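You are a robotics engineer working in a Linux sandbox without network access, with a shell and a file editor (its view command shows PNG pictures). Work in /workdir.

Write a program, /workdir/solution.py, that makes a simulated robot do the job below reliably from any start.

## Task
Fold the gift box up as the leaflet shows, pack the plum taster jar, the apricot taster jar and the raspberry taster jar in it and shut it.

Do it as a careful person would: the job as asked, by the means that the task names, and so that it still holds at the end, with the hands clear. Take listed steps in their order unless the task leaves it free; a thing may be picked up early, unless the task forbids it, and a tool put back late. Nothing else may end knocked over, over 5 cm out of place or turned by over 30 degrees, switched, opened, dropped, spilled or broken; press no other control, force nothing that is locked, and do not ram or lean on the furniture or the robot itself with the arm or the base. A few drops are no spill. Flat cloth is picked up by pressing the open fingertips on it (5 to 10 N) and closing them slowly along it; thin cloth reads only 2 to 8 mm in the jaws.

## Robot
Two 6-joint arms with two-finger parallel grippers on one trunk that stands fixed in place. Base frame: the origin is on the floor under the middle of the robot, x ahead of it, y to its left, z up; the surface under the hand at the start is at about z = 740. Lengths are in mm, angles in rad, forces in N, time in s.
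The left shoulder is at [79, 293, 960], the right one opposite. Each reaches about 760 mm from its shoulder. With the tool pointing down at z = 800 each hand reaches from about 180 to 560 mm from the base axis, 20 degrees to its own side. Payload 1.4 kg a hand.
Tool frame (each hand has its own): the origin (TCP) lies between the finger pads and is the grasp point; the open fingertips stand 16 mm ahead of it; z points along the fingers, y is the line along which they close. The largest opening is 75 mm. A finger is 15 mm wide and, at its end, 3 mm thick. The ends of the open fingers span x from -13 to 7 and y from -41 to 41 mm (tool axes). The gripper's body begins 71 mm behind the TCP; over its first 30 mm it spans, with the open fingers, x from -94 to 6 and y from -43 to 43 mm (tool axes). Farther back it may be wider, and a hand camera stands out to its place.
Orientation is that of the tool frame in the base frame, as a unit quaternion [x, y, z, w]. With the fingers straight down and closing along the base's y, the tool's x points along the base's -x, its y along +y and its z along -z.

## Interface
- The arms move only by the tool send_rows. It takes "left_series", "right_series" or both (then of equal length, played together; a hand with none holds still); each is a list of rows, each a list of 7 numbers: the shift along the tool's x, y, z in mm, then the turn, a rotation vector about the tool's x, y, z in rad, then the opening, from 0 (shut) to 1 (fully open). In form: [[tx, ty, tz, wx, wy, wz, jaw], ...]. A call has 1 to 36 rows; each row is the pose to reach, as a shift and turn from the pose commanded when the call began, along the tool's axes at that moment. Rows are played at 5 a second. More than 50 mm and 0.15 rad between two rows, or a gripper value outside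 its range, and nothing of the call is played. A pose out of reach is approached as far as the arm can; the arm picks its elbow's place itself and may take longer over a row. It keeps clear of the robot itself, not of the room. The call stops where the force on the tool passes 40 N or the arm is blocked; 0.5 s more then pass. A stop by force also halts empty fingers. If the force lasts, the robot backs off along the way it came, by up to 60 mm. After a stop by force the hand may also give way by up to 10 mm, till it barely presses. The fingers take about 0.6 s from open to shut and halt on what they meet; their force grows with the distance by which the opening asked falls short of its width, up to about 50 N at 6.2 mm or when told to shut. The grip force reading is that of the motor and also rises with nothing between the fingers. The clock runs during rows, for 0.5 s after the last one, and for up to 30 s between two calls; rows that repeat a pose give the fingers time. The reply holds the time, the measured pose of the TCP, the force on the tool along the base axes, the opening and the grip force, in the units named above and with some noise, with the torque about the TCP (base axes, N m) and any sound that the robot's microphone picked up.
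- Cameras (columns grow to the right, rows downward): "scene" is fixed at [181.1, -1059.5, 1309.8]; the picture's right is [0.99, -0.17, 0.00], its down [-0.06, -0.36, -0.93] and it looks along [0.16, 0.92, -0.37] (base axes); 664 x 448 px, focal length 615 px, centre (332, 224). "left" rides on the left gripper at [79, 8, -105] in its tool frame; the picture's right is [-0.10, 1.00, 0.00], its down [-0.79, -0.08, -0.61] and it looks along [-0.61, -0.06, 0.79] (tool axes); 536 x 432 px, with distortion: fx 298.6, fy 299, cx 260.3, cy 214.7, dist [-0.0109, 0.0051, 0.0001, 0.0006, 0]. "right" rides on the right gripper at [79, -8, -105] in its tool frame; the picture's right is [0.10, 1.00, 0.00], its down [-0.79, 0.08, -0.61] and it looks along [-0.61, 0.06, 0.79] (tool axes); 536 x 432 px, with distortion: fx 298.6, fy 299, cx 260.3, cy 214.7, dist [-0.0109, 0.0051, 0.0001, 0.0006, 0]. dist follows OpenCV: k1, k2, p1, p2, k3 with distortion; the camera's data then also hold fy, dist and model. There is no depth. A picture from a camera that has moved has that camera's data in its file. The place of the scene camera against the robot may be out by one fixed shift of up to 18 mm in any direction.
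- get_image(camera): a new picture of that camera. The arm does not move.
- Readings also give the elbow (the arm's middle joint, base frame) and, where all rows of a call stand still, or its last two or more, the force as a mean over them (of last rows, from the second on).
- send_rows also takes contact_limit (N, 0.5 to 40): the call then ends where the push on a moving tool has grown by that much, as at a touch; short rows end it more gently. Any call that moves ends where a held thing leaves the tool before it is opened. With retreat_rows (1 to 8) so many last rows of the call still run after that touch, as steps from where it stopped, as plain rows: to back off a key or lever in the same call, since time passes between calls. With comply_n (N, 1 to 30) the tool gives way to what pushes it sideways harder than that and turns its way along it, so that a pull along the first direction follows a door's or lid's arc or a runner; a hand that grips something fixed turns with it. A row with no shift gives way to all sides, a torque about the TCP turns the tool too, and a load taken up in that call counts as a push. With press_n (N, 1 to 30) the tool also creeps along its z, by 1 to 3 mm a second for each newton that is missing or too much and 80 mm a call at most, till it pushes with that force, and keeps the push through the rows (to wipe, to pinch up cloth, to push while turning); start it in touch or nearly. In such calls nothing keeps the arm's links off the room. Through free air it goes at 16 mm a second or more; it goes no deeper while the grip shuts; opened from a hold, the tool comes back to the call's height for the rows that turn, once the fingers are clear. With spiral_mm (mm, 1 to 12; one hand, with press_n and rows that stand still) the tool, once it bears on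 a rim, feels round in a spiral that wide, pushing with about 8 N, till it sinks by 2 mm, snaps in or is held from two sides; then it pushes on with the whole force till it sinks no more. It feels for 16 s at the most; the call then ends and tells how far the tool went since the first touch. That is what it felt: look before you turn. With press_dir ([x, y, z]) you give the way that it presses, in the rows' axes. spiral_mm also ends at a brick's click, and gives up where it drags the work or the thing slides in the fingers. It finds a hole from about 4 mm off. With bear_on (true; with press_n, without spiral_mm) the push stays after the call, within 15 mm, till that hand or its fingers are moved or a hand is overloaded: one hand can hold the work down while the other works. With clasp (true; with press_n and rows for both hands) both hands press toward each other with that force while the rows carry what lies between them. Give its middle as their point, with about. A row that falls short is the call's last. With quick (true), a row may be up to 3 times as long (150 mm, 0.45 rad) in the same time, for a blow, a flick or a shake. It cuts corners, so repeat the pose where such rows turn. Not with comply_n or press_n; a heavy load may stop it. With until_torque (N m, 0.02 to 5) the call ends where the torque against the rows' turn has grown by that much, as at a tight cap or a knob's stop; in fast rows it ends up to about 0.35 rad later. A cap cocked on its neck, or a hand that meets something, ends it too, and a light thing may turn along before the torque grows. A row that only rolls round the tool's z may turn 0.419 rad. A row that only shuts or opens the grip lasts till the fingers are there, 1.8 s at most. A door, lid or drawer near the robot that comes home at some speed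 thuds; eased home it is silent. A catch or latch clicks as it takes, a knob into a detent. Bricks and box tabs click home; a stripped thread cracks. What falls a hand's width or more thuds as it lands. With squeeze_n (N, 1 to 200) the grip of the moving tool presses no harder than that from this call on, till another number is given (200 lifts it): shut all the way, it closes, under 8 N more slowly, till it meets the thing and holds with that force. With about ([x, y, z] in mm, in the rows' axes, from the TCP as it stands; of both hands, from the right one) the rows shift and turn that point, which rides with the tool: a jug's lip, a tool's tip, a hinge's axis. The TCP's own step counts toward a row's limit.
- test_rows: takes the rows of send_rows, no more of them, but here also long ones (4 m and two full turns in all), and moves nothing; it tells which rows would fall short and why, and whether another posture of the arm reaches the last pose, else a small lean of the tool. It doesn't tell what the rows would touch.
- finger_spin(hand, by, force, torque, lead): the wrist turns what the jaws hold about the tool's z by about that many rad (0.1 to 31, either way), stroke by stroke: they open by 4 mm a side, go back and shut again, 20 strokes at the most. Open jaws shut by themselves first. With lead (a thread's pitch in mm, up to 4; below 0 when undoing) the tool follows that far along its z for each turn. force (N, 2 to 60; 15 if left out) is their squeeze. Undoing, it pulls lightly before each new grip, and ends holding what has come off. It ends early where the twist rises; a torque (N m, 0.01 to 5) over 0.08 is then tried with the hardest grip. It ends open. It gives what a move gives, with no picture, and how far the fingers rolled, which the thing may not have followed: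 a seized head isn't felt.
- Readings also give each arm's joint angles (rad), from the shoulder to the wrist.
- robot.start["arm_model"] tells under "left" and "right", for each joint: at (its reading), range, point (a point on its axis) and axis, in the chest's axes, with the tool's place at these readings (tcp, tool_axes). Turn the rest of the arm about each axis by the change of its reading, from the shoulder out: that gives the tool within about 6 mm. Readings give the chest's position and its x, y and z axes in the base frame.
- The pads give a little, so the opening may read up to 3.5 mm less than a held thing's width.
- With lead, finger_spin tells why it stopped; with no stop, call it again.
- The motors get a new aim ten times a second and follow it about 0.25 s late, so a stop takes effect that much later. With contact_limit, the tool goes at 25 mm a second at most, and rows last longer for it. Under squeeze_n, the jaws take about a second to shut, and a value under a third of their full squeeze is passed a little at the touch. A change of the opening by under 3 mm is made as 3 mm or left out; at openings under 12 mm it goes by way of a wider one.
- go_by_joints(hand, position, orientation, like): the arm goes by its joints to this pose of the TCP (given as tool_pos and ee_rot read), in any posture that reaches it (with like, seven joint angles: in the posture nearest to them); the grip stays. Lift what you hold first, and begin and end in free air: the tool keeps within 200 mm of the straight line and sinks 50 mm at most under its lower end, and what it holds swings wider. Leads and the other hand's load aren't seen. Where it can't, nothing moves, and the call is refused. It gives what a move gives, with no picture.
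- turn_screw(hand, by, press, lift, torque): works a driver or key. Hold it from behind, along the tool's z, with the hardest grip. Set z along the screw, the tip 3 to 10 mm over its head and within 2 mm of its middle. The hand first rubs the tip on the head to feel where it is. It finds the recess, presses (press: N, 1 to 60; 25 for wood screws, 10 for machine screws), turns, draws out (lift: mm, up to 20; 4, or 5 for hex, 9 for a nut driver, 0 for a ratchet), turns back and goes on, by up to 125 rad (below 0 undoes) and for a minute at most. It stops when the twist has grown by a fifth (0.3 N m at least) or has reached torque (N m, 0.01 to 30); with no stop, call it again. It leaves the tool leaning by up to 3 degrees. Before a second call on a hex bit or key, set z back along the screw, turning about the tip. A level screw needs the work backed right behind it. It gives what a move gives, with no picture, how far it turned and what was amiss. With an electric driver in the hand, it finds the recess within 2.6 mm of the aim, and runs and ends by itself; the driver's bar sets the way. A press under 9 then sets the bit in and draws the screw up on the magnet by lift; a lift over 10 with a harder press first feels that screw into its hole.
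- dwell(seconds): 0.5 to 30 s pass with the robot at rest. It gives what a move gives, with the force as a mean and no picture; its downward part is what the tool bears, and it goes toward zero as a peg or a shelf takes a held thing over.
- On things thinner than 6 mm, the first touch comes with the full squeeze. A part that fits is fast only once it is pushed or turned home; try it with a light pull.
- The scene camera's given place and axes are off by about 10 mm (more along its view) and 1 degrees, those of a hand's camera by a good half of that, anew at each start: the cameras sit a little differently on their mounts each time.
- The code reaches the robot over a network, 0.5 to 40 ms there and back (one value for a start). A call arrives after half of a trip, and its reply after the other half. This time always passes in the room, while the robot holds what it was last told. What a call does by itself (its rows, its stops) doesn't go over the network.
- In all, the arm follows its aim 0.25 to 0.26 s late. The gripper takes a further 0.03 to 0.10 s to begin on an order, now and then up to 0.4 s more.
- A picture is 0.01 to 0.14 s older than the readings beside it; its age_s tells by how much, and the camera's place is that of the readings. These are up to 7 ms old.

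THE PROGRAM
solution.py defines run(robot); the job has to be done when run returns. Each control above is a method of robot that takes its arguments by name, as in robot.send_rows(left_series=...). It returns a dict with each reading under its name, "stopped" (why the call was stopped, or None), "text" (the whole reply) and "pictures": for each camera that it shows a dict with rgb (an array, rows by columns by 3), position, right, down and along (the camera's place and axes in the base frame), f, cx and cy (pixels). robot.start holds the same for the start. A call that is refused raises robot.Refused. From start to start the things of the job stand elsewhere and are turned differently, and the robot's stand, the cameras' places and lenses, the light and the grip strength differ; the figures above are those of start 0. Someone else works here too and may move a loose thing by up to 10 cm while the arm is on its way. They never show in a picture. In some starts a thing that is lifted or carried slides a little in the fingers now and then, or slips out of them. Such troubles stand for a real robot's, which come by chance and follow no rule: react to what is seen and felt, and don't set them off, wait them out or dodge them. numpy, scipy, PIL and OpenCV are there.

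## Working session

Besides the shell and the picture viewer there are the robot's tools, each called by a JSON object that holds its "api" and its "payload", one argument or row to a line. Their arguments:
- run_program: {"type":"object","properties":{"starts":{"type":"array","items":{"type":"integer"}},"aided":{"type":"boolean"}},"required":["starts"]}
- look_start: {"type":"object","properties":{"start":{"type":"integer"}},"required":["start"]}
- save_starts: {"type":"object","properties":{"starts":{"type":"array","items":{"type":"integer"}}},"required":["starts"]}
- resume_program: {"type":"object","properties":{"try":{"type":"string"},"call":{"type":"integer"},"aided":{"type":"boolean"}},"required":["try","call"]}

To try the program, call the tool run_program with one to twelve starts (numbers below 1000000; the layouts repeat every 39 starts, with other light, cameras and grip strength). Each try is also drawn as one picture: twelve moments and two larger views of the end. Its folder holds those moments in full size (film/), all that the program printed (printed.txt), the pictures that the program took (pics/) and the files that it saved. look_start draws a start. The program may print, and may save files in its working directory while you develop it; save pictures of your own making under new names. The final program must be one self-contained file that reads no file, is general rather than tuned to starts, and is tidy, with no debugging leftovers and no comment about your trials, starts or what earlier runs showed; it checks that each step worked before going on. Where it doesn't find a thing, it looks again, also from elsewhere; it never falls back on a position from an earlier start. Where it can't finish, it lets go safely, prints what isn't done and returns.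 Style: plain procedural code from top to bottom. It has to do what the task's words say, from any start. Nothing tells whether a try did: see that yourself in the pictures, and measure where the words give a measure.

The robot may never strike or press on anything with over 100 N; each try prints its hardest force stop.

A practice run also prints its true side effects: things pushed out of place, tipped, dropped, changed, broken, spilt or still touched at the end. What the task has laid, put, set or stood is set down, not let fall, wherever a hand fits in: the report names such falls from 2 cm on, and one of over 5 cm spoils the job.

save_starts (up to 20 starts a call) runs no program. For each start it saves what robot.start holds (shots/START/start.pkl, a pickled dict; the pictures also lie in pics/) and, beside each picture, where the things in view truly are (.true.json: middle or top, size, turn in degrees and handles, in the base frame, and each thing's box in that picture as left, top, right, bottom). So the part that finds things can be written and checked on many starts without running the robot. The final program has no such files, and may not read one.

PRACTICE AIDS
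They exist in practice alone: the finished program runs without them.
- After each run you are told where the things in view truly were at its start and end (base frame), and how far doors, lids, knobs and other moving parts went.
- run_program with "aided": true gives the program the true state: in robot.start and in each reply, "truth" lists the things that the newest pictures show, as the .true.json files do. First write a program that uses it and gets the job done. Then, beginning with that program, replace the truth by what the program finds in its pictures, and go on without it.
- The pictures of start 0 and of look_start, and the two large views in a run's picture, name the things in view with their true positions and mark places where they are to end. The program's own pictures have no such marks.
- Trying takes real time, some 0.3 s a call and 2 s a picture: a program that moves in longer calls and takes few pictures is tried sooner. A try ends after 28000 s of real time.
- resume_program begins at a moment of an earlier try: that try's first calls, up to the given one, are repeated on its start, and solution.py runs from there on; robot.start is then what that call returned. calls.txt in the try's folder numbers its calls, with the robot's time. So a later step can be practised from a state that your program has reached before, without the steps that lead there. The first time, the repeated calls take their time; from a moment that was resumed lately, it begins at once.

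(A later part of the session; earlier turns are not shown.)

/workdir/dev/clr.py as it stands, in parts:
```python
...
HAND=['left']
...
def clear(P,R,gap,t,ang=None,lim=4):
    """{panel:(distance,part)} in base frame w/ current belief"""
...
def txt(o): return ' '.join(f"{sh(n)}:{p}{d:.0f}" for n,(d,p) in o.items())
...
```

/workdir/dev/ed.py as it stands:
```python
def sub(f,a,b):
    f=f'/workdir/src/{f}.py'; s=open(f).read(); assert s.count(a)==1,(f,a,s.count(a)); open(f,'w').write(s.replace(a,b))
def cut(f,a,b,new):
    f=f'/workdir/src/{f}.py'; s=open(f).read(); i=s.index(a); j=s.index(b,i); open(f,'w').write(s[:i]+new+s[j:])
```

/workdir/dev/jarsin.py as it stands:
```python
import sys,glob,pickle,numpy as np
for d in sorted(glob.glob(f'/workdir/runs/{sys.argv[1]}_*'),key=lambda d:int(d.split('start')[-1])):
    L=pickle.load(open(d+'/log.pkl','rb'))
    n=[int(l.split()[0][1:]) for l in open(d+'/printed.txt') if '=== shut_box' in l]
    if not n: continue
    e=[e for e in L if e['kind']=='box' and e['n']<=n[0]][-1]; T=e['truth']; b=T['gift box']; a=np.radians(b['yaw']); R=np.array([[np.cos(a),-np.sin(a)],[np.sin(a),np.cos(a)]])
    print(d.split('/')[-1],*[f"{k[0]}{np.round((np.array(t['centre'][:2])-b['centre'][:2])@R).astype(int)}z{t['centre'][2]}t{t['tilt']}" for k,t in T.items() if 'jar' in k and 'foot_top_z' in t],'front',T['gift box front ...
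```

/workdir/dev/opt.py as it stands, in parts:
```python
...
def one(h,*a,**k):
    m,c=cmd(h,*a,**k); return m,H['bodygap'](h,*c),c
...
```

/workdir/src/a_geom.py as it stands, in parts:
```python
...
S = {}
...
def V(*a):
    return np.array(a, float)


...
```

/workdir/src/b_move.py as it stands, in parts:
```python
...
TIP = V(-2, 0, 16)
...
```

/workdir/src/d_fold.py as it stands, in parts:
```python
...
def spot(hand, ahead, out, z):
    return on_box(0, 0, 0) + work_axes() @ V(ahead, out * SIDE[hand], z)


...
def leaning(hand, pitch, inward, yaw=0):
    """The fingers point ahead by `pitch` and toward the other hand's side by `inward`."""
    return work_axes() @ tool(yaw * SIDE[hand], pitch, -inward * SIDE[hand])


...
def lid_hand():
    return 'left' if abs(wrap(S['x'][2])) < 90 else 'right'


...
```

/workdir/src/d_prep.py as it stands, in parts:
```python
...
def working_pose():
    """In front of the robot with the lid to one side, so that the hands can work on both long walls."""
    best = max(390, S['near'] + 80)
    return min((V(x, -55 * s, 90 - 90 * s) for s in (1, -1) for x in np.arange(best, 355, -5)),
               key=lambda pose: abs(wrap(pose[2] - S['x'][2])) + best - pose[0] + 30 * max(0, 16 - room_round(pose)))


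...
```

```bash
cd /workdir; python3 sm.py 080 | cut -c1-260; python3 dev/jarsin.py 080
```

```text
== 080_start0 |find_ever#0 |clear_the#10 Pl Pl Pr |place_bla#54 d d |raise_lon#75 pl pl pr llr fbwr ffwl |turn_box#161 cbr |fold_ears#170 pl pr lfse rfse dwir |fold_side#223 rrs rrs rlwt lrs lrs llwt |pack_jars#297 pl Pl pl Pl pl Pl pr Pr |fold_wing#371 fwhr f
     #307 STOP row 6 (left hand): the held thing left the tool; the commanded pose i
     The box is folded, packed and shut.
     end t=797 real=966 box=[444 15 -88] pjar=[420 50 761] ajar=[459 14 761] rjar=[426 -20 761] front=90 tuck=88 back=91 lid=91 lo=90 lw=90 ro=90 rw=90
== 080_start19 |find_ever#0 |clear_the#10 Pl Pr Pl |place_bla#54 d d d |raise_lon#81 pl pr llr fbwr ffwl HALT fbwr ffwl HALT ffwl |turn_box#192 cbr |fold_ears#201 pl pr lfse rfse dwir |fold_side#254 rrs rrs rlwt lrs lrs llwt |pack_jars#344 pl Pl pl Pl pr Pr |f
     #146 STOP row 36 (right hand): the arm was blocked (hand on something outside);
     #169 STOP row 24 (right hand): the force on the tool passed its limit at 40 N (
     The box is folded, packed and shut.
     end t=857 real=1122 box=[425 2 -88] pjar=[442 1 761] ajar=[405 37 761] rjar=[404 -34 761] front=89 tuck=89 back=91 lid=91 lo=89 rw=88 ro=90 lw=90
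== 080_start20 |find_ever#0 |clear_the#10 Pl Pl |place_bla#41 d d |raise_lon#62 pl pr llr fbwr ffwl |turn_box#138 cbr |fold_ears#147 pl pr lfse rfse dwir |fold_side#200 rrs rrs HALT rlwt lrs lrs llwt |pack_jars#291 pl Pl pl Pl! pl Pl pr Pr |fold_wing#361 fwhr 
     #228 STOP row 9 (right hand): the force on the tool passed its limit at 40 N (t SOUND click, click
     The box is folded, packed and shut.
     end t=772 real=1033 box=[445 16 -92] pjar=[429 52 761] ajar=[459 15 761] rjar=[428 -19 761] front=90 tuck=88 back=91 lid=91 lo=90 ro=89 rw=90 lw=90
== 080_start27 |find_ever#0 |clear_the#10 Pl Pr Pl |place_bla#54 d d |raise_lon#73 pr pr pl lll fbwl ffwr |turn_box#159 cbl |fold_ears#168 pl pr lfse rfse dwir |fold_side#221 rrs rrs rlwt lrs lrs llwt |pack_jars#295 pl Pl pl Pl r Pl pr Pr |fold_wing#361 fwhr f
     The box is folded, packed and shut.
     end t=786 real=958 box=[440 -29 -89] pjar=[452 -34 761] ajar=[419 4 761] rjar=[419 -67 761] front=90 tuck=88 back=90 lid=91 ro=89 lo=90 rw=90 lw=90
== 080_start31 |find_ever#0 |clear_the#10 Pl Pl Pr |place_bla#54 d d |raise_lon#74 pl pr pr llr pl fbwr ffwl |turn_box#170 cbr |fold_ears#179 pl pr lfse rfse dwir |fold_side#232 rrs rrs rlwt lrs lrs llwt |pack_jars#312 pl Pl pl Pl pr Pr |fold_wing#366 fwhr fwh
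     The box is folded, packed and shut.
     end t=789 real=975 box=[443 1 -88] pjar=[459 0 761] ajar=[420 34 761] rjar=[426 -36 761] front=89 tuck=88 back=90 lid=91 lo=90 ro=89 rw=90 lw=90
== 080_start32 |find_ever#0 |clear_the#10 Pl Pl Pr |place_bla#54 d d |raise_lon#73 pr pl lll fbwl ffwr |turn_box#149 cbl |fold_ears#158 pl pr lfse rfse dwir |fold_side#211 rrs rrs rlwt lrs lrs llwt |pack_jars#288 pl Pl pl Pl pr Pr p Pr pr Pr pr Pr |fold_wing#4
     #336 STOP row 5 (right hand): the held thing left the tool; the commanded pose
     #374 STOP row 7 (right hand): the held thing left the tool; the commanded pose
     The box is folded, packed and shut.
     end t=819 real=1004 box=[439 -21 -89] pjar=[415 13 761] ajar=[454 -22 761] rjar=[422 -57 761] front=90 tuck=88 back=90 lid=91 ro=89 lo=90 rw=90 lw=90
== 080_start33 |find_ever#0 |clear_the#10 Pl Pr Pl |place_bla#58 d d |raise_lon#78 pl pr llr fbwr ffwl |turn_box#154 cbr |fold_ears#163 pl pr lfse rfse dwir |fold_side#216 rrs rrs rlwt lrs lrs llwt |pack_jars#296 pl Pl pl Pl pr Pr |fold_wing#350 fwhr fwhl |shu
     The box is folded, packed and shut.
     end t=751 real=940 box=[436 12 -88] pjar=[453 11 761] ajar=[412 44 761] rjar=[417 -24 761] front=89 tuck=88 back=91 lid=91 lo=90 ro=89 rw=90 lw=90
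== 080_start34 |find_ever#0 |clear_the#10 Pl Pl Pr Pl |place_bla#69 d d |raise_lon#87 pr pr pl lll fbwl ffwr |turn_box#173 cbl |fold_ears#182 pl pr lfse rfse dwir |fold_side#235 rrs rrs rlwt lrs lrs llwt |pack_jars#315 pl Pl pl Pl r Pl pr Pr |fold_wing#381 fwh
     #20 STOP row 5 (left hand): the held thing left the tool; the commanded pose i
     The box is folded, packed and shut.
     end t=810 real=989 box=[428 -36 -89] pjar=[441 -39 761] ajar=[407 -1 761] rjar=[407 -75 761] front=89 tuck=88 back=90 lid=91 ro=89 rw=90 lo=90 lw=90
== 080_start35 |find_ever#0 |clear_the#10 Pr Pl Pl |place_bla#54 d d |raise_lon#74 pl pr llr fbwr ffwl |turn_box#150 cbr |fold_ears#159 pl pr lfse rfse dwir |fold_side#212 rrs rrs rlwt lrs lrs llwt |pack_jars#289 pl Pl pl Pl r Pl pr Pr |fold_wing#359 fwhr fwhl
     The box is folded, packed and shut.
     end t=775 real=1021 box=[448 7 -89] pjar=[467 7 761] ajar=[426 41 761] rjar=[426 -29 761] front=90 tuck=88 back=90 lid=91 lo=90 ro=89 rw=90 lw=90
== 080_start36 |find_ever#0 |clear_the#10 Pl Pr Pl |place_bla#54 d d |raise_lon#70 pl pr llr pl fbwr ffwl |turn_box#156 cbr |fold_ears#165 pl pr lfse rfse dwir |fold_side#221 rrs rrs rlwt lrs lrs llwt |pack_jars#312 pl Pl pl Pl pr Pr |fold_wing#366 fwhr fwhl |
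     The box is folded, packed and shut.
     end t=784 real=975 box=[446 -9 -88] pjar=[463 -10 761] ajar=[423 24 761] rjar=[430 -48 761] front=89 tuck=88 back=90 lid=91 lo=90 ro=90 rw=90 lw=90
== 080_start37 |find_ever#0 |clear_the#10 Pl Pr Pl |place_bla#54 d d |raise_lon#76 pr pl lll fbwl ffwr |turn_box#152 cbl |fold_ears#161 pl pr lfse rfse dwir |fold_side#214 rrs rrs rlwt lrs lrs llwt |pack_jars#288 pl Pl pl Pl r Pl pr Pr |fold_wing#354 fwhr fwhl
     The box is folded, packed and shut.
     end t=762 real=1004 box=[436 -32 -89] pjar=[413 3 761] ajar=[449 -33 761] rjar=[414 -69 761] front=90 tuck=88 back=91 lid=91 ro=89 lo=90 rw=90 lw=90
== 080_start38 |find_ever#0 |clear_the#10 Pl Pl Pr |place_bla#54 d d d |raise_lon#85 pr pl lll fbwl ffwr |turn_box#161 cbl |fold_ears#170 pl pr lfse rfse dwir |fold_side#223 rrs rrs rlwt lrs lrs llwt |pack_jars#300 pl Pl pl Pl r Pl pr Pr |fold_wing#366 fwhr fw
     The box is folded, packed and shut.
     end t=790 real=961 box=[447 -28 -87] pjar=[425 6 761] ajar=[461 -32 761] rjar=[430 -65 761] front=90 tuck=88 back=90 lid=91 ro=89 lo=90 rw=90 lw=90
080_start0 p[-35 -22]z761.0t0 a[ 2 16]z761.0t0 r[ 32 -17]z761.0t0 front 89.5 back 89.1
080_start19 p[ 2 17]z761.0t0 a[-36 -19]z761.0t0 r[ 35 -22]z761.0t0 front 89.5 back 89.0
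080_start20 p[-36 -16]z761.0t0 a[ 0 15]z761.0t0 r[ 33 -15]z761.0t0 front 89.5 back 89.1
080_start27 p[ 4 13]z761.0t0 a[-33 -19]z761.0t0 r[ 37 -21]z761.0t0 front 89.5 back 89.0
080_start31 p[ 1 16]z761.0t0 a[-33 -21]z761.0t0 r[ 35 -18]z761.0t0 front 89.5 back 89.1
080_start32 p[-34 -21]z761.0t0 a[ 1 17]z761.0t0 r[ 35 -16]z761.0t0 front 89.5 back 89.1
080_start33 p[ 0 17]z761.0t0 a[-34 -22]z761.0t0 r[ 33 -20]z761.0t0 front 89.5 back 89.1
080_start34 p[ 2 15]z761.0t0 a[-35 -18]z761.0t0 r[ 36 -19]z761.0t0 front 89.5 back 89.1
080_start35 p[ 0 20]z761.0t0 a[-34 -18]z761.0t0 r[ 33 -22]z761.0t0 front 89.5 back 89.1
080_start36 p[ 1 18]z761.0t0 a[-33 -20]z761.0t0 r[ 37 -16]z761.0t0 front 89.5 back 89.0
080_start37 p[-35 -20]z761.0t0 a[ 0 14]z761.0t0 r[ 36 -22]z761.0t0 front 89.5 back 89.1
080_start38 p[-34 -18]z761.0t0 a[ 6 15]z761.0t0 r[ 34 -18]z761.0t0 front 89.5 back 89.1
```

View /workdir/runs/080_start36/film.png

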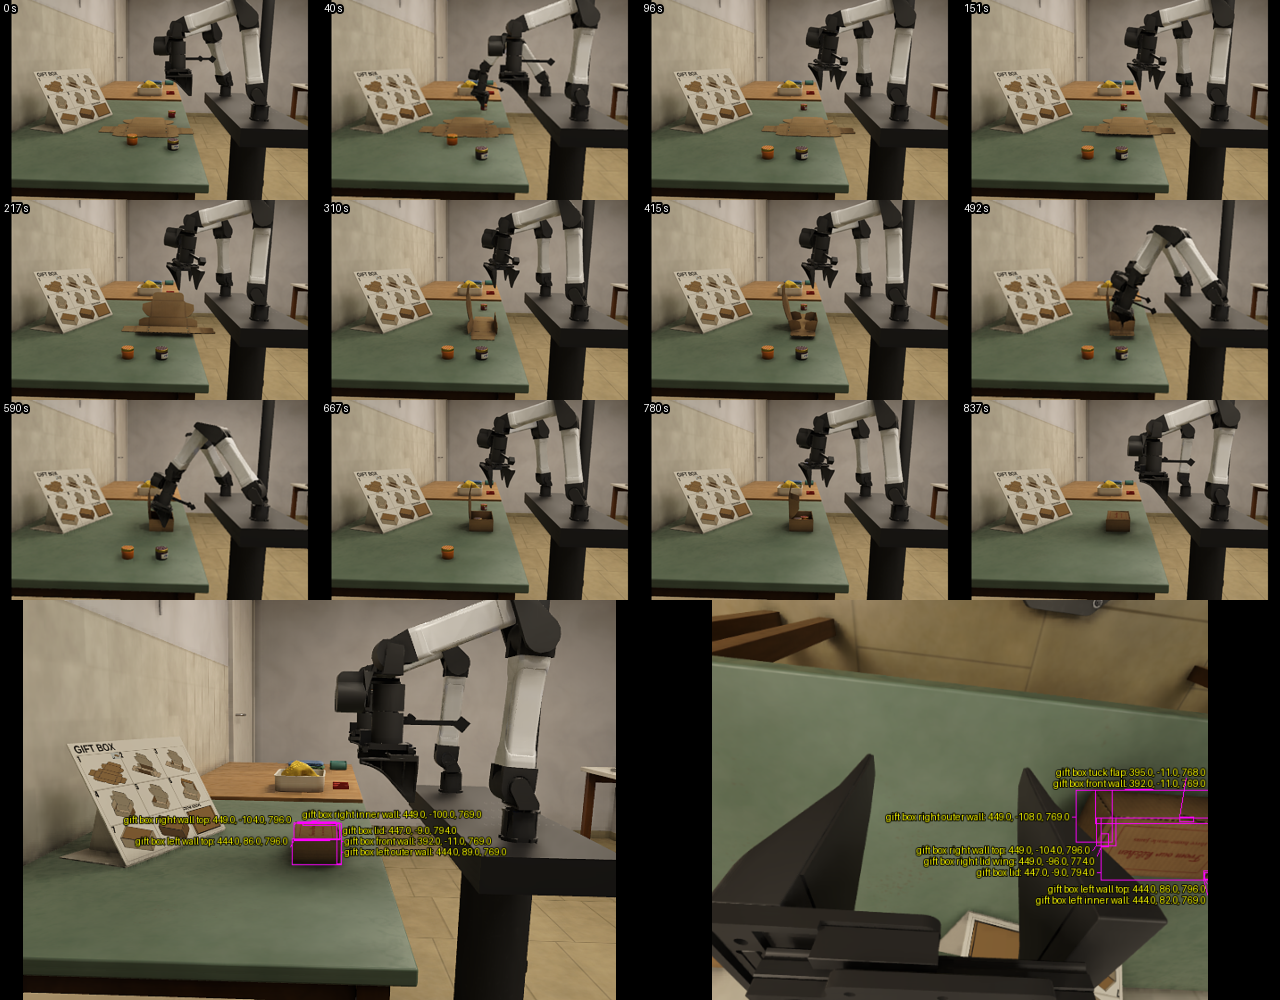

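```bash
cd /workdir; cat pr.sh; ./pr.sh 080_start19 | sed -n '/raise_long/,/turn_box/p' | cut -c1-250 | head -70
```

```text
#!/bin/bash
# pr.sh RUN_startN [a,b] [grep regex]
d=$(ls -d /workdir/runs/$1 /workdir/runs/$1_* 2>/dev/null | head -1)
grep -hE "${3:-.}" $d/printed.txt | grep -v '^ *$' | cut -c1-${W:-200} | sed -n "${2:-1,300}p"
#81 === raise_long_walls t=122 real=143
#103 seen 486 de[-1.5 1.2 -0.1] |
#104 > prise l 
#107 shut l tip[-19 -51 1] err[3 -5 1] op61 box=[410 62 -178]
#108 rolled l tip[-17 -50 -2] err[5 -4 -2] op51 box=[411 62 -179] front=35
#113 seen 481 de[-2.5 0.8 0.7] | box=[411 61 -179] front=10
#114 > prise r 
#117 shut r tip[12 211 3] err[2 5 3] op55 box=[411 58 -178]
#118 rolled r tip[13 209 0] err[3 3 0] op46 box=[411 57 -178] tuck=36
#123 seen 462 de[-2.4 1.3 -0 ] | tuck=12
#124 > lift_lid r
#125 hold l tip[-22 -36 -1] err[-2 -1 -1] op0
#126 under r tip[11 256 1] err[1 1 0] op40
#127 108 r tip[11 -3 180] err[1 -2 2] op40 back=98 lid=10 tuck=18
#133 seen 397 de[-2.2 1.2 -0.1] | back=43 lid=1 tuck=14
#134 > fold_back_wall r
#135 hold l tip[-22 -36 -1] err[-2 -1 -1] op0
#136 140 r tip[12 18 37] err[2 1 2] op0 back=138 lbe=-6 rbe=-6
#137 alone r tip[12 16 36] err[2 0 1] op0 back=140 lbe=-8 rbe=-8
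#138 pressed r tip[16 11 25] err[6 0 0] op0 box=[411 58 -179] back=150 lbe=-30 rbe=-30
#144 seen 442 de[-2.7 -0.4 0.6] tuck-6 rbe+5 | box=[411 60 -179] back=86 lbe=-15 rbe=-15
#145 > fold_front_wall l
#146 ! r tip[65 61 0] err[0 0 0] op0 box=[406 52 -178] back=70 STOP row 36 (right hand): the arm was blocked (hand on something outside);
#146 HALT STOP row 36 (right hand): the arm was blocked (hand on something outside);
#154 seen 388 de[-2.1 -0.1 0.1] tuck-6 rfe-10 rbe+5 GROSS |
#157 > fold_back_wall r
#158 hold l tip[-21 -35 -1] err[-1 0 -1] op0
#159 140 r tip[11 16 32] err[1 -1 -3] op0 back=142 lbe=-19 rbe=-19
#160 alone r tip[12 17 30] err[2 0 -5] op0 back=144 lid=-1 lbe=-21 rbe=-21
#161 pressed r tip[15 14 21] err[5 2 -4] op0 back=153 lbe=-42 rbe=-42
#167 seen 453 de[-2.3 -0.5 0.7] lid-4 tuck+9 rfe-10 rbe+12 GROSS | box=[406 57 -179] back=90 lbe=-22 rbe=-22
#168 > fold_front_wall l
#169 ! r tip[31 37 4] err[0 0 0] op0 box=[405 56 -179] back=80 STOP row 24 (right hand): the force on the tool passed its limit at 40 N (
#169 HALT STOP row 24 (right hand): the force on the tool passed its limit at 40 N (
#177 seen 426 de[-1.7 -0.7 0.8] back+4 lid-7 tuck+5 rfe-10 rbe+12 GROSS | box=[399 51 -179] back=77
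#180 > fold_front_wall l
#181 hold r tip[1 9 0] err[6 2 0] op0
#182 under l tip[27 -103 0] err[1 -3 -2] op40
#183 140 l tip[12 -26 26] err[-14 -8 2] op19 box=[399 50 -179] front=141 lfe=-12 rfe=-12
#184 alone l tip[20 -21 20] err[-6 -3 -4] op19 box=[396 35 -177] front=138 lfe=-6 rfe=-6
#185 pressed l tip[43 -35 -2] err[17 -21 -27] op20 box=[394 -7 -167] front=80 lfe=-3 rfe=-3
#191 seen 487 de[-2.1 -0.8 0.7] lid-4 tuck+4 rfe-7 rbe+12 | box=[397 -13 -168]
#192 === turn_box t=366 real=427
```

```bash
cd /workdir; ./pr.sh 080_start20 | sed -n '/fold_sides/,/pack_jars/p' | cut -c1-250 | head -30; sed -n 140,150p runs/080_start19/calls.txt | cut -c1-300
```

```text
#200 === fold_sides t=416 real=506
#200 > r raise_side
#201 hold l tip[-47 -15 -1] err[-2 -7 -1] op0 box=[430 12 -89]
#202 under r tip[200 1 2] err[4 1 0] op40
#203 97 r tip[97 0 93] err[-3 0 -1] op40 rbe=87 ro=78 rt=8 ri=31
#209 seen 813 de[-0.5 -1.4 -0.1] lfe-9 lt+4 li-8 rfe-7 rt+7 ri-10 GROSS | ro=36 rt=1 ri=20
#210 > r roll_side
#211 hold l tip[-47 -14 -1] err[-2 -6 -1] op0 rbe=84
#213 ridge r tip[87 -9 51] err[4 -7 -2] op34 front=85 back=83 rfe=127 rbe=113 ro=93 rt=79 ri=18
#215 c r tip[82 -3 19] err[0 -1 -3] op19 front=83 rfe=89 rbe=89 ro=89 rt=74 ri=94
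#216 pinch 26.8 r tip[96 -1 33] err[1 1 -3] op9 rt=70 ri=110
#217 open r tip[96 -2 33] err[1 0 -3] op15
#219 pinch 8.2 r tip[96 -2 33] err[1 0 -3] op9
#220 slid r tip[100 -10 13] err[5 -14 -20] op9 rt=78 ri=102
#222 open r tip[98 -5 18] err[3 -3 1] op15
#224 pinch 32.9 r tip[95 -2 35] err[0 0 -1] op9 rt=76 ri=104
#225 open r tip[95 -2 35] err[0 0 -1] op15
#227 pinch 9.0 r tip[95 -2 35] err[0 0 -1] op9
#228 ! r tip[96 -2 19] err[0 0 0] op9 box=[433 13 -89] front=88 back=86 rt=81 ri=100 STOP row 9 (right hand): the force on the tool passed its limit at 40 N (t SOUND click, click
#228 HALT STOP row 9 (right hand): the force on the tool passed its limit at 40 N (t SOUND click, click
#238 seen 852 de[-0.9 -3 -0.1] lfe-9 lt+4 li-8 rfe-12 rbe-5 rt+30 ri-21 GROSS | box=[430 12 -91] back=88 tuck=14 rt=76 ri=103
#241 > r level_wall_top
#242 hold l tip[-47 -15 0] err[-2 -7 0] op0
#244 set r tip[79 -10 40] err[-1 -8 -11] op44 box=[430 11 -91] rt=94 ri=87
#250 seen 737 de[-0.6 -2.2 -0.1] lfe-10 lt+5 li-8 | ri=85
#251 > l raise_side
#252 hold r tip[47 -12 1] err[2 -4 1] op0
#253 under l tip[-198 0 1] err[-2 0 0] op40
#254 97 l tip[-98 -2 93] err[1 -2 0] op40 box=[430 12 -91] lo=78 lt=7 li=31
#260 seen 809 de[-0.5 -3.1 -0 ] lfe-10 lt+5 li-9 GROSS | lo=36 lt=1 li=20
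140 248.1 s send_rows
141 250.8 s send_rows
142 250.8 s get_image
143 250.8 s get_image
144 250.8 s get_image
145 253.9 s send_rows
146 262.0 s send_rows
147 262.9 s send_rows
148 264.9 s send_rows
149 267.6 s send_rows
150 270.1 s send_rows
```

```bash
cd /workdir; cat dev/opt.py; cat dev/clr.py; sed -n 1,80p dry3.py
```

```text
"""static two-hand checks. import via exec"""
import numpy as np,pickle,itertools
G={}
for f in ['a_geom','b_move','d_fold']: exec(open(f'/workdir/src/{f}.py').read(),G)
H={}
for f in ['base','arm','geo']: exec(open(f'/workdir/dev/{f}.py').read(),H)
globals().update({k:v for k,v in G.items() if not k.startswith('__')}); first_belief()
def cmd(h,P,R,F=ZERO,t=TIP,gap=0,**k):
    q=step_joints(h,dict(P=P,R=R,t=t)); m0=min((q-Q_MIN).min(),(Q_MAX-q).min())
    qc=q+jacobian(h,q,P).T@F/1000/STIFFNESS; m=min(m0,(qc-Q_MIN).min(),(Q_MAX-qc).min())
    return m,(*chain(h,np.clip(qc,Q_MIN,Q_MAX))[:2],gap/75)
def one(h,*a,**k):
    m,c=cmd(h,*a,**k); return m,H['bodygap'](h,*c),c
def two(cl,cr): return H['armgap'](cl,cr)[0]

exec(open('/workdir/dev/clr.py').read())
"""gripper vs box clearance. needs G (solution globals)"""
import numpy as np,cv2
def _cloud():
    F=[];Fp=[]
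    for z in list(np.arange(16.6,-20,-3))+list(np.arange(-24,-72,-6)):
        th=np.interp(-z,[-16.6,-13,-2,9.5,30,50,71],[3.4,5.6,7.7,10,19.1,27.5,27.5]); xs=np.interp(-z,[-16.6,-13,20.5,71],[-1,-6.2,-31.7,-70]); xe=np.interp(-z,[-16.6,-10],[4,7])
        for x in np.linspace(xs,xe,max(2,int((xe-xs)/5)+1)):
            for t in (0,th*np.interp(x,[xs,xe-8],[.35,1]) if xe-8>xs else th): F.append((x,t,z)); Fp.append('tip' if z>0 else 'fing')
    B=[];Bp=[]
    for x in np.linspace(-94,6,13):
        for y in np.linspace(-43,43,11):
            for z in (-71,-86,-101): B.append((x,y,z)); Bp.append('body')
    for z in np.arange(-110,-230,-12):
        for a in np.arange(0,6.28,.35): B.append((-44+34*np.cos(a),34*np.sin(a),z)); Bp.append('wrist')
    for x in np.arange(10,70,8): B.append((x,0,-110)); Bp.append('cam')
    for x in (-15,0,15):
        for y in (-20,0,20):
            for z in (-15,0,13): B.append((82+x,y,-110+z)); Bp.append('cam')
    return np.array(F),np.array(B),np.array([p+'+' for p in Fp]+[p+'-' for p in Fp]+Bp)
_F,_B,PARTS=_cloud()
_M=np.array([(x,r*np.cos(a),4+r*1.15*np.sin(a)) for x in np.arange(38,101,10) for r in (15,32) for a in np.arange(0,6.28,.35)]+[(x,y,z) for x in (-35,-15,0,15,35) for y in (-38,0,38) for z in (20,40,60,80,100)])
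PARTS=np.r_[PARTS,['motor']*len(_M)]
HAND=['left']
def cloud(p,R,gap):
    h=HAND[0]; q=G['joints_for'](h,p,R); d=np.degrees(q); R4=G['rz'](d[0])@G['ry'](d[1]+d[2]+d[3]-180)
    a=_F+[0,gap/2,0]; return np.vstack([np.vstack([a,a*[1,-1,1],_B])@R.T+p,_M@R4.T+p+R@[-44,0,-166.3]])
_SD={}
for _n,_o in G['OUTLINES'].items():
    _m=np.zeros((1200,1200),np.uint8); cv2.fillPoly(_m,[np.round(_o[:,:2]+600).astype(np.int32)],1); _SD[_n]=cv2.distanceTransform(1-_m,cv2.DIST_L2,5)
def clear(P,R,gap,t,ang=None,lim=4):
    """{panel:(distance,part)} in base frame w/ current belief"""
    x=G['S']['x']; a=x[G['FOLDS']].copy()
    for k,v in (ang or {}).items():
        for i,n in enumerate(G['CREASES']):
            if n==k or n.split(' ',1)[-1]==k: a[i]=v
    c=G['in_box'](cloud(P-R@t,R,gap)); out={}
    for n,(M,s) in G['folded'](a).items():
        q=(c-s)@M; i=np.clip(np.round(q[:,:2]+600).astype(int),0,1199); e=_SD[n][i[:,1],i[:,0]]
        d=np.hypot(e,q[:,2]-1.5)-1.5; k=d.argmin()
        if d[k]<lim: out[n]=(round(float(d[k]),1),str(PARTS[k]))
    k=c[:,2].argmin()
    if c[k,2]<lim: out['table']=(round(float(c[k,2]),1),str(PARTS[k]))
    return out
def sh(n): return ''.join(w[0] for w in n.split()) if ' ' in n else n
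def txt(o): return ' '.join(f"{sh(n)}:{p}{d:.0f}" for n,(d,p) in o.items())
def draw(items,ang=None,name='/tmp/a.png',k=1.3):
    """items: list of (P,R,gap,t[,ang]); views along box y, box x, and from above"""
    rows=[]
    for it in items:
        a=G['S']['x'][G['FOLDS']].copy()
        for kk,v in {**(ang or {}),**(it[4] if len(it)>4 else {})}.items():
            for i,n in enumerate(G['CREASES']):
                if n==kk or n.split(' ',1)[-1]==kk: a[i]=v
        c=G['in_box'](cloud(it[0]-it[1]@it[3],it[1],it[2])); ims=[]
        for i,j,o in ((0,2,(200,300)),(1,2,(200,300)),(0,1,(200,190))):
            im=np.full((320,400,3),255,np.uint8); f=lambda P:np.round(np.c_[P[:,i]*k*.7+o[0],o[1]-P[:,j]*k*.7]).astype(np.int32)
            for n,(M,s) in G['folded'](a).items(): cv2.polylines(im,[f((G['OUTLINES'][n]+[0,0,1.5])@M.T+s)],False,(0,90,180),1,cv2.LINE_AA)
            for u in f(c): cv2.circle(im,tuple(u.tolist()),1,(40,40,40),-1)
            ims.append(im)
        rows.append(np.hstack(ims))
    cv2.imwrite(name,np.vstack(rows))
"""dry run of the whole job with perfect perception. args: START [-c] [-B x y]"""
import sys,re
src=open('/workdir/dry2.py').read()
src=src.replace("if len(sys.argv)>4:","if 0:")
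head,tail=src.split("G['S']['dry']=1")
exec(head)
S=G['S']; V=G['V']; S['dry']=1
import pickle
s_=[x for x in pickle.load(open('/tmp/shots.pkl','rb')) if x[0]==s][0]
JARS=[V(*p,740) for p in s_[3].values()]
def find_everything():
    S.update({k:s_[1][k] for k in('near','far','room','free')}); S['free']=S['free']|(G['ROOM'][...,0]>S['near']); b=T['gift box']; S['x'][:3]=*b['centre'][:2],b['yaw']
    for h in G['HANDS']: G['swing'](h,G['rest'](h)['P'],G['DOWN'])
    for n in range(4): G["pictures_of_table"](n); G['pictures_from']({h:G['viewpoint'](h,n) for h in G['HANDS']})
    return True
def find_box(v,e):
    for n,a in e.items(): S['x'][G['FOLD'][n]]=a
    if '-B' in sys.argv and abs(S['x'][2]+90)<1 and G['fold']('back')>70:
        i=sys.argv.index('-B'); S['x'][:2]=float(sys.argv[i+1]),float(sys.argv[i+2]); G['off_by']=lambda g:0
    return 999
G['STEPS'][0]=(find_everything,'')
INB=[]; G['jars_in_box']=lambda v:list(INB); _sd=G['set_down']; cur=[None]
def set_down(P):
    JARS.pop(cur[0])
    if abs(P[1])<300: INB.append(G['in_box'](P)*V(1,1,0))
    if abs(P[1])>300: JARS.append(V(*P[:2],740)); print('  park',P[:2],end='')
    return _sd(P)
def near(v,p): cur[0]=int(np.argmin([np.linalg.norm(p-j) for j in JARS])); return p
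def roll(h,_r=G['roll_side']): _r(h); return True
G.update(find_box=find_box,snap=lambda c:None,fit_box=lambda *a:999,calibrate_by=lambda v:999,find_jars=lambda v:list(JARS),find_jar_near=near,set_down=set_down,roll_side=roll)
G['holding']=lambda h:True
if '-A' in sys.argv:
    i=sys.argv.index('-A')
    def pa(): S['x'][:3]=float(sys.argv[i+1]),float(sys.argv[i+2]),float(sys.argv[i+3]); return True
    G['STEPS'][1:3]=[(pa,'')]; G['pa']=pa; del G['STEPS'][4:]
if '-s' in sys.argv: del G['STEPS'][3:]
os.chdir('/tmp'); r=Rb(); G['run'](r); print('time',round(r.t),'calls',G['N'][0])
```

```bash
cd /workdir; for r in 076 079 080; do for d in runs/${r}_start*; do n=$(basename $d); grep -hE "STOP" $d/printed.txt | grep -v HALT | grep -v "held thing" | cut -c1-210 | sed "s/^/$n /"; done; done
```

```text
076_start8 #256 ! l tip[-91 -5 18] err[0 0 0] op17 box=[435 -48 -88] lt=74 li=97 STOP row 10 (left hand): the force on the tool passed its limit at 40 N (t
079_start20 #234 ! r tip[97 -8 18] err[0 0 0] op9 box=[432 11 -89] front=87 back=86 rt=80 ri=101 STOP row 8 (right hand): the force on the tool passed its limit at 40 N (t SOUND click, click
079_start25 #100 ! l tip[-16 -56 3] err[0 0 0] op52 box=[377 56 179] front=12 STOP row 17 (left hand): the force on the tool passed its limit at 40 N (t
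079_start29 #246 ! r tip[39 6 9] err[0 0 0] op0 box=[437 -35 -88] STOP row 20 (right hand): the force on the tool passed its limit at 40 N (
080_start19 #146 ! r tip[65 61 0] err[0 0 0] op0 box=[406 52 -178] back=70 STOP row 36 (right hand): the arm was blocked (hand on something outside);
080_start19 #169 ! r tip[31 37 4] err[0 0 0] op0 box=[405 56 -179] back=80 STOP row 24 (right hand): the force on the tool passed its limit at 40 N (
080_start20 #228 ! r tip[96 -2 19] err[0 0 0] op9 box=[433 13 -89] front=88 back=86 rt=81 ri=100 STOP row 9 (right hand): the force on the tool passed its limit at 40 N (t SOUND click, click
```

```bash
cd /workdir; cat > /tmp/h.py <<'E'
exec(open('/workdir/dev/opt.py').read())
def setbox(x,s,yaw=0):
    S['x'][:3]=x,-55*s,90-90*s+yaw
for x in (360,375,390,411,425):
  for s in (1,-1):
    setbox(x,s); h=lid_hand(); HAND[0]=h
    ang={'back':86,'lid':1,'tuck':15,'back ear':-15}
    print(x,h,end=': ')
    for P,R in [(spot(h,10,-5,240),leaning(h,33,4)),(spot(h,15,-15,170),leaning(h,24,3)),(spot(h,5,-13,90),leaning(h,16,-4)),(spot(h,5,6,40),leaning(h,7,-3)),(spot(h,5,7,18),leaning(h,2,-1)),(spot(h,5,7,0),leaning(h,2,-1))]:
        o=clear(P,R,0,TIP,ang,25); o={k:v for k,v in o.items() if k in('lid','tuck','back') or 'wing' in k}
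        print('[%.2f'%one(h,P,R)[0],txt(o),end='] ')
    print()
E
python3 /tmp/h.py; ls runs/080_start19/pics | sed -n 1,200p | tr '\n' ' ' | cut -c1-1500
```

```text
360 left: [0.49 ] [0.53 ] [0.48 ] [0.53 lid:body16 tuck:body17 rw:body17] [0.53 lid:body10 tuck:motor10 rw:body11] [0.54 back:fing+25 lid:body10 tuck:motor-0 rw:body10] 
360 right: [0.49 ] [0.53 ] [0.48 ] [0.53 lid:body16 tuck:body17 lw:body17] [0.53 lid:body10 tuck:motor10 lw:body11] [0.54 back:fing-25 lid:body10 tuck:motor-0 lw:body10] 
375 left: [0.48 ] [0.51 ] [0.44 ] [0.47 lid:body16 tuck:body17 rw:body17] [0.42 lid:body10 tuck:motor10 rw:body11] [0.44 back:fing+25 lid:body10 tuck:motor-0 rw:body10] 
375 right: [0.48 ] [0.51 ] [0.44 ] [0.47 lid:body16 tuck:body17 lw:body17] [0.42 lid:body10 tuck:motor10 lw:body11] [0.44 back:fing-25 lid:body10 tuck:motor-0 lw:body10] 
390 left: [0.47 ] [0.47 ] [0.35 ] [0.36 lid:body16 tuck:body17 rw:body17] [0.30 lid:body10 tuck:motor10 rw:body11] [0.32 back:fing+25 lid:body10 tuck:motor-0 rw:body10] 
390 right: [0.47 ] [0.47 ] [0.35 ] [0.36 lid:body16 tuck:body17 lw:body17] [0.30 lid:body10 tuck:motor10 lw:body11] [0.32 back:fing-25 lid:body10 tuck:motor-0 lw:body10] 
411 left: [0.41 ] [0.34 ] [0.17 ] [0.16 lid:body16 tuck:body17 rw:body17] [0.05 lid:body10 tuck:motor10 rw:body11] [0.08 back:fing+25 lid:body10 tuck:motor-0 rw:body10] 
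411 right: [0.41 ] [0.34 ] [0.17 ] [0.16 lid:body16 tuck:body17 lw:body17] [0.05 lid:body10 tuck:motor10 lw:body11] [0.08 back:fing-25 lid:body10 tuck:motor-0 lw:body10] 
425 left: [0.33 ] [0.23 ] [-0.01 ] [-0.04 lid:body16 tuck:body17 rw:body17] [-0.31 lid:body10 tuck:motor10 rw:body11] [-0.31 back:fing+25 lid:body10 tuck:motor-0 rw:body10] 
425 right: [0.33 ] [0.23 ] [-0.01 ] [-0.04 lid:body16 tuck:body17 lw:body17] [-0.31 lid:body10 tuck:motor10 lw:body11] [-0.31 back:fing-25 lid:body10 tuck:motor-0 lw:body10] 
000_left.json 000_left.png 000_right.json 000_right.png 000_scene.json 000_scene.png 004_scene.json 004_scene.png 005_left.json 005_left.png 006_right.json 006_right.png 008_scene.json 008_scene.png 009_left.json 009_left.png 010_right.json 010_right.png 012_scene.json 012_scene.png 013_left.json 013_left.png 014_right.json 014_right.png 017_left.json 017_left.png 028_scene.json 028_scene.png 029_left.json 029_left.png 030_right.json 030_right.png 033_right.json 033_right.png 044_scene.json 044_scene.png 045_left.json 045_left.png 046_right.json 046_right.png 049_left.json 049_left.png 060_scene.json 060_scene.png 061_left.json 061_left.png 062_right.json 062_right.png 072_scene.json 072_scene.png 073_left.json 073_left.png 074_right.json 074_right.png 084_scene.json 084_scene.png 085_left.json 085_left.png 086_right.json 086_right.png 095_scene.json 095_scene.png 096_left.json 096_left.png 097_right.json 097_right.png 100_left.json 100_left.png 103_left.json 103_left.png 105_left.json 105_left.png 107_left.json 107_left.png 111_right.json 111_right.png 113_right.json 113_right.png 116_right.json 116_right.png 118_right.json 118_right.png 122_scene.json 122_scene.png 123_left.json 123_left.png 124_right.json 124_right.png 127_left.json 127_left.png 134_scene.json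 134_scene.png 135_left.json 135_left.png 136_right.json 136_right.png 139_right.json 139_right.png 146_scene.json 146_scene.png 147_left.json 147_left.png 148_right.json 148_right.png 158_scene.json 158_scene.png 159
```

```bash
cd /workdir; for d in runs/07[69]_start* runs/080_start*; do n=$(basename $d); echo -n "${n#*start}:"; grep -h " goal " $d/printed.txt | head -1 | sed 's/.*goal//' | cut -c1-22 | tr -d '\n' | tr -s ' '; echo -n " "; done; echo; ls /tmp/shots.pkl || cp dev/shots.pkl /tmp/; for y in -55 -35 -20; do echo "== $y"; python3 dry3.py 19 -A 412 $y 0 2>&1 | tail -22 | cut -c1-200; done
```

```text
10: [390 55 180] 11: [375 55 180] 12: [390 55 180] 13: [390 55 180] 14: [390 -55 0] 15: [390 55 180] 16: [390 -55 0] 17: [390 -55 0] 4: [390 -55 0] 6: [390 55 180] 8: [390 -55 0] 9: [390 -55 0] 15: [390 55 180] 18: [390 -55 0] 20: [390 55 180] 21: [390 -55 0] 23: [390 55 180] 24: [390 55 180] 25: [375 55 180] 26: [390 55 180] 27: [390 -55 0] 28: [390 55 180] 29: [370 -55 0] 30: [390 -55 0] 0: [390 55 180] 19: [405 55 180] 20: [390 55 180] 27: [390 -55 0] 31: [390 55 180] 32: [390 -55 0] 33: [390 55 180] 34: [390 -55 0] 35: [390 55 180] 36: [390 55 180] 37: [390 -55 0] 38: [390 -55 0] 
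/tmp/shots.pkl
== -55
=== find_everything
=== pa
=== raise_long_walls
   !! [('raise_long_walls', 1180), ('calibrate', 835)] {'gap': -11.41} (0, 23)
   !! [('raise_long_walls', 1180), ('calibrate', 837)] {'gap': 5.83} (5, 24)
   !! [('raise_long_walls', 1194), ('fold_front_wall', 1159)] {'left lim': -0.0}  array([-0.7,  1.3,  0.6,  1.4,  0. ,  0.7])
   !! [('raise_long_walls', 1194), ('fold_front_wall', 1169)] {'left lim': 0.08, 'gap': -2.18} (12, 21) array([-0.7,  1.3,  0.6,  1.2,  0. ,  0.7])
=== turn_box
The box is folded, packed and shut.
time 210 calls 64
== -35
=== find_everything
=== pa
=== raise_long_walls
   !! [('raise_long_walls', 1180), ('calibrate', 835)] {'gap': 5.73} (0, 23)
   !! [('raise_long_walls', 1194), ('fold_front_wall', 1169)] {'gap': 0.36} (12, 21)
=== turn_box
The box is folded, packed and shut.
time 209 calls 64
== -20
=== find_everything
=== pa
=== raise_long_walls
   !! [('raise_long_walls', 1194), ('fold_front_wall', 1169)] {'gap': 0.9} (12, 21)
=== turn_box
The box is folded, packed and shut.
time 209 calls 64
```

```bash
cd /workdir; for p in "390 -55" "390 -40" "390 -25" "390 -10" "365 -55" "365 -40" "365 -25" "365 -10" "402 -68" "402 -52" "420 -25"; do echo "== $p"; python3 dry3.py 19 -A $p 0 2>&1 | grep '!!' | cut -c1-200; done
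```

```text
== 390 -55
   !! [('raise_long_walls', 1180), ('calibrate', 835)] {'gap': -17.76} (0, 23)
   !! [('raise_long_walls', 1180), ('calibrate', 837)] {'gap': 5.2} (4, 9)
   !! [('raise_long_walls', 1194), ('fold_front_wall', 1169)] {'gap': -1.96} (12, 21)
== 390 -40
   !! [('raise_long_walls', 1180), ('calibrate', 835)] {'gap': -2.98} (0, 23)
   !! [('raise_long_walls', 1194), ('fold_front_wall', 1169)] {'gap': 0.0} (12, 21)
== 390 -25
   !! [('raise_long_walls', 1180), ('calibrate', 835)] {'gap': 11.8} (0, 23)
   !! [('raise_long_walls', 1194), ('fold_front_wall', 1169)] {'gap': 1.21} (12, 21)
== 390 -10
   !! [('raise_long_walls', 1194), ('fold_front_wall', 1168)] {'gap': 11.14} (12, 17)
   !! [('raise_long_walls', 1194), ('fold_front_wall', 1169)] {'gap': 1.53} (12, 18)
== 365 -55
   !! [('raise_long_walls', 1180), ('calibrate', 835)] {'gap': -15.03} (6, 23)
   !! [('raise_long_walls', 1180), ('calibrate', 837)] {'gap': -0.81} (4, 9)
   !! [('raise_long_walls', 1194), ('fold_front_wall', 1169)] {'gap': -1.62} (12, 21)
== 365 -40
   !! [('raise_long_walls', 1180), ('calibrate', 835)] {'gap': -1.06} (6, 23)
   !! [('raise_long_walls', 1180), ('calibrate', 837)] {'gap': 4.47} (4, 23)
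   !! [('raise_long_walls', 1194), ('fold_front_wall', 1169)] {'gap': 0.49} (12, 21)
== 365 -25
   !! [('raise_long_walls', 1180), ('calibrate', 835)] {'gap': 4.78} (4, 23)
   !! [('raise_long_walls', 1180), ('calibrate', 837)] {'gap': 13.92} (4, 23)
   !! [('raise_long_walls', 1194), ('fold_front_wall', 1168)] {'gap': 11.73} (12, 17)
   !! [('raise_long_walls', 1194), ('fold_front_wall', 1169)] {'gap': 1.49} (12, 18)
== 365 -10
   !! [('raise_long_walls', 1180), ('calibrate', 835)] {'gap': 11.71} (4, 23)
   !! [('raise_long_walls', 1194), ('fold_front_wall', 1168)] {'gap': 7.96} (12, 17)
   !! [('raise_long_walls', 1194), ('fold_front_wall', 1169)] {'gap': 0.41} (12, 18)
== 402 -68
   !! [('raise_long_walls', 1180), ('calibrate', 835)] {'gap': -26.85} (0, 23)
   !! [('raise_long_walls', 1180), ('calibrate', 837)] {'gap': -1.37} (6, 23)
   !! [('raise_long_walls', 1194), ('fold_front_wall', 1159)] {'left lim': 0.0}  array([-0.8,  1.3,  0.6,  1.3,  0. ,  0.8])
   !! [('raise_long_walls', 1194), ('fold_front_wall', 1169)] {'left lim': 0.04, 'gap': -3.42} (12, 21) array([-0.8,  1.3,  0.6,  1.2,  0. ,  0.8])
== 402 -52
   !! [('raise_long_walls', 1180), ('calibrate', 835)] {'gap': -12.83} (0, 23)
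   !! [('raise_long_walls', 1180), ('calibrate', 837)] {'gap': 11.85} (6, 23)
   !! [('raise_long_walls', 1194), ('fold_front_wall', 1169)] {'gap': -1.74} (12, 21)
== 420 -25
   !! [('raise_long_walls', 1194), ('fold_front_wall', 1169)] {'gap': 0.7} (12, 21)
```

```bash
cd /workdir; for p in "390 -32 0" "390 32 180" "360 -20 0" "360 45 180" "420 -40 0" "420 20 180"; do echo "== $p"; python3 dry3.py 19 -A $p 2>&1 | grep '!!' | cut -c1-200; done; python3 - <<'E'
exec(open('/workdir/dev/ed.py').read())
sub('d_prep',"V(x, -55 * s, 90 - 90 * s)","V(x, -35 * s, 90 - 90 * s)")
E
./mk2 dbg; for s in $(seq 0 38); do (python3 dry3.py $s -s 2>&1 | grep -E '!!|Not|Error' | cut -c1-200 | sed "s/^/$s /") & if (( s % 6 == 5 )); then wait; fi; done; wait; nproc
```

```text
== 390 -32 0
   !! [('raise_long_walls', 1180), ('calibrate', 835)] {'gap': 4.91} (0, 23)
   !! [('raise_long_walls', 1194), ('fold_front_wall', 1169)] {'gap': 1.09} (12, 21)
== 390 32 180
   !! [('raise_long_walls', 1180), ('calibrate', 835)] {'gap': -30.48} (0, 23)
   !! [('raise_long_walls', 1180), ('calibrate', 837)] {'gap': -6.12} (6, 23)
   !! [('raise_long_walls', 1194), ('fold_front_wall', 1168)] {'gap': 12.79} (18, 12)
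   !! [('raise_long_walls', 1194), ('fold_front_wall', 1169)] {'gap': 14.36} (20, 12)
== 360 -20 0
   !! [('raise_long_walls', 1180), ('calibrate', 835)] {'gap': 2.61} (4, 23)
   !! [('raise_long_walls', 1180), ('calibrate', 837)] {'gap': 13.86} (4, 23)
   !! [('raise_long_walls', 1194), ('fold_front_wall', 1168)] {'gap': 9.75} (12, 17)
   !! [('raise_long_walls', 1194), ('fold_front_wall', 1169)] {'gap': 0.76} (12, 18)
== 360 45 180
   !! [('raise_long_walls', 1180), ('calibrate', 835)] {'gap': 11.04} (5, 23)
   !! [('raise_long_walls', 1180), ('calibrate', 835)] {'gap': -13.67} (6, 23)
   !! [('raise_long_walls', 1180), ('calibrate', 837)] {'gap': -5.35} (4, 23)
   !! [('raise_long_walls', 1194), ('fold_front_wall', 1168)] {'gap': 13.11} (17, 12)
   !! [('raise_long_walls', 1194), ('fold_front_wall', 1169)] {'gap': 12.92} (20, 12)
== 420 -40 0
   !! [('raise_long_walls', 1180), ('calibrate', 835)] {'gap': 4.66} (0, 23)
   !! [('raise_long_walls', 1194), ('fold_front_wall', 1159)] {'left lim': 0.03}  array([-0.7,  1.3,  0.6,  1.3,  0. ,  0.7])
   !! [('raise_long_walls', 1194), ('fold_front_wall', 1169)] {'gap': -0.42} (12, 21)
== 420 20 180
   !! [('raise_long_walls', 1180), ('calibrate', 835)] {'gap': 12.89} (5, 24)
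   !! [('raise_long_walls', 1180), ('calibrate', 835)] {'gap': -20.1} (0, 23)
   !! [('raise_long_walls', 1180), ('calibrate', 837)] {'gap': -13.65} (5, 24)
   !! [('raise_long_walls', 1194), ('fold_front_wall', 1168)] {'gap': 12.88} (18, 12)
2    !! [('swing', 375)] {'right lim': 0.08}  array([ 0.5,  0.2,  1.4,  1.5,  0. , -0.5])
12    !! [('swing', 375)] {'right lim': 0.08}  array([ 0.5,  0.2,  1.5,  1.4,  0. , -0.5])
22    !! [('place_blank', 1027), ('drag', 1001)] {'left body': 14.14} 
26    !! [('swing', 375)] {'right lim': 0.05}  array([ 0.5,  0.1,  1.5,  1.5,  0. , -0.5])
2
```

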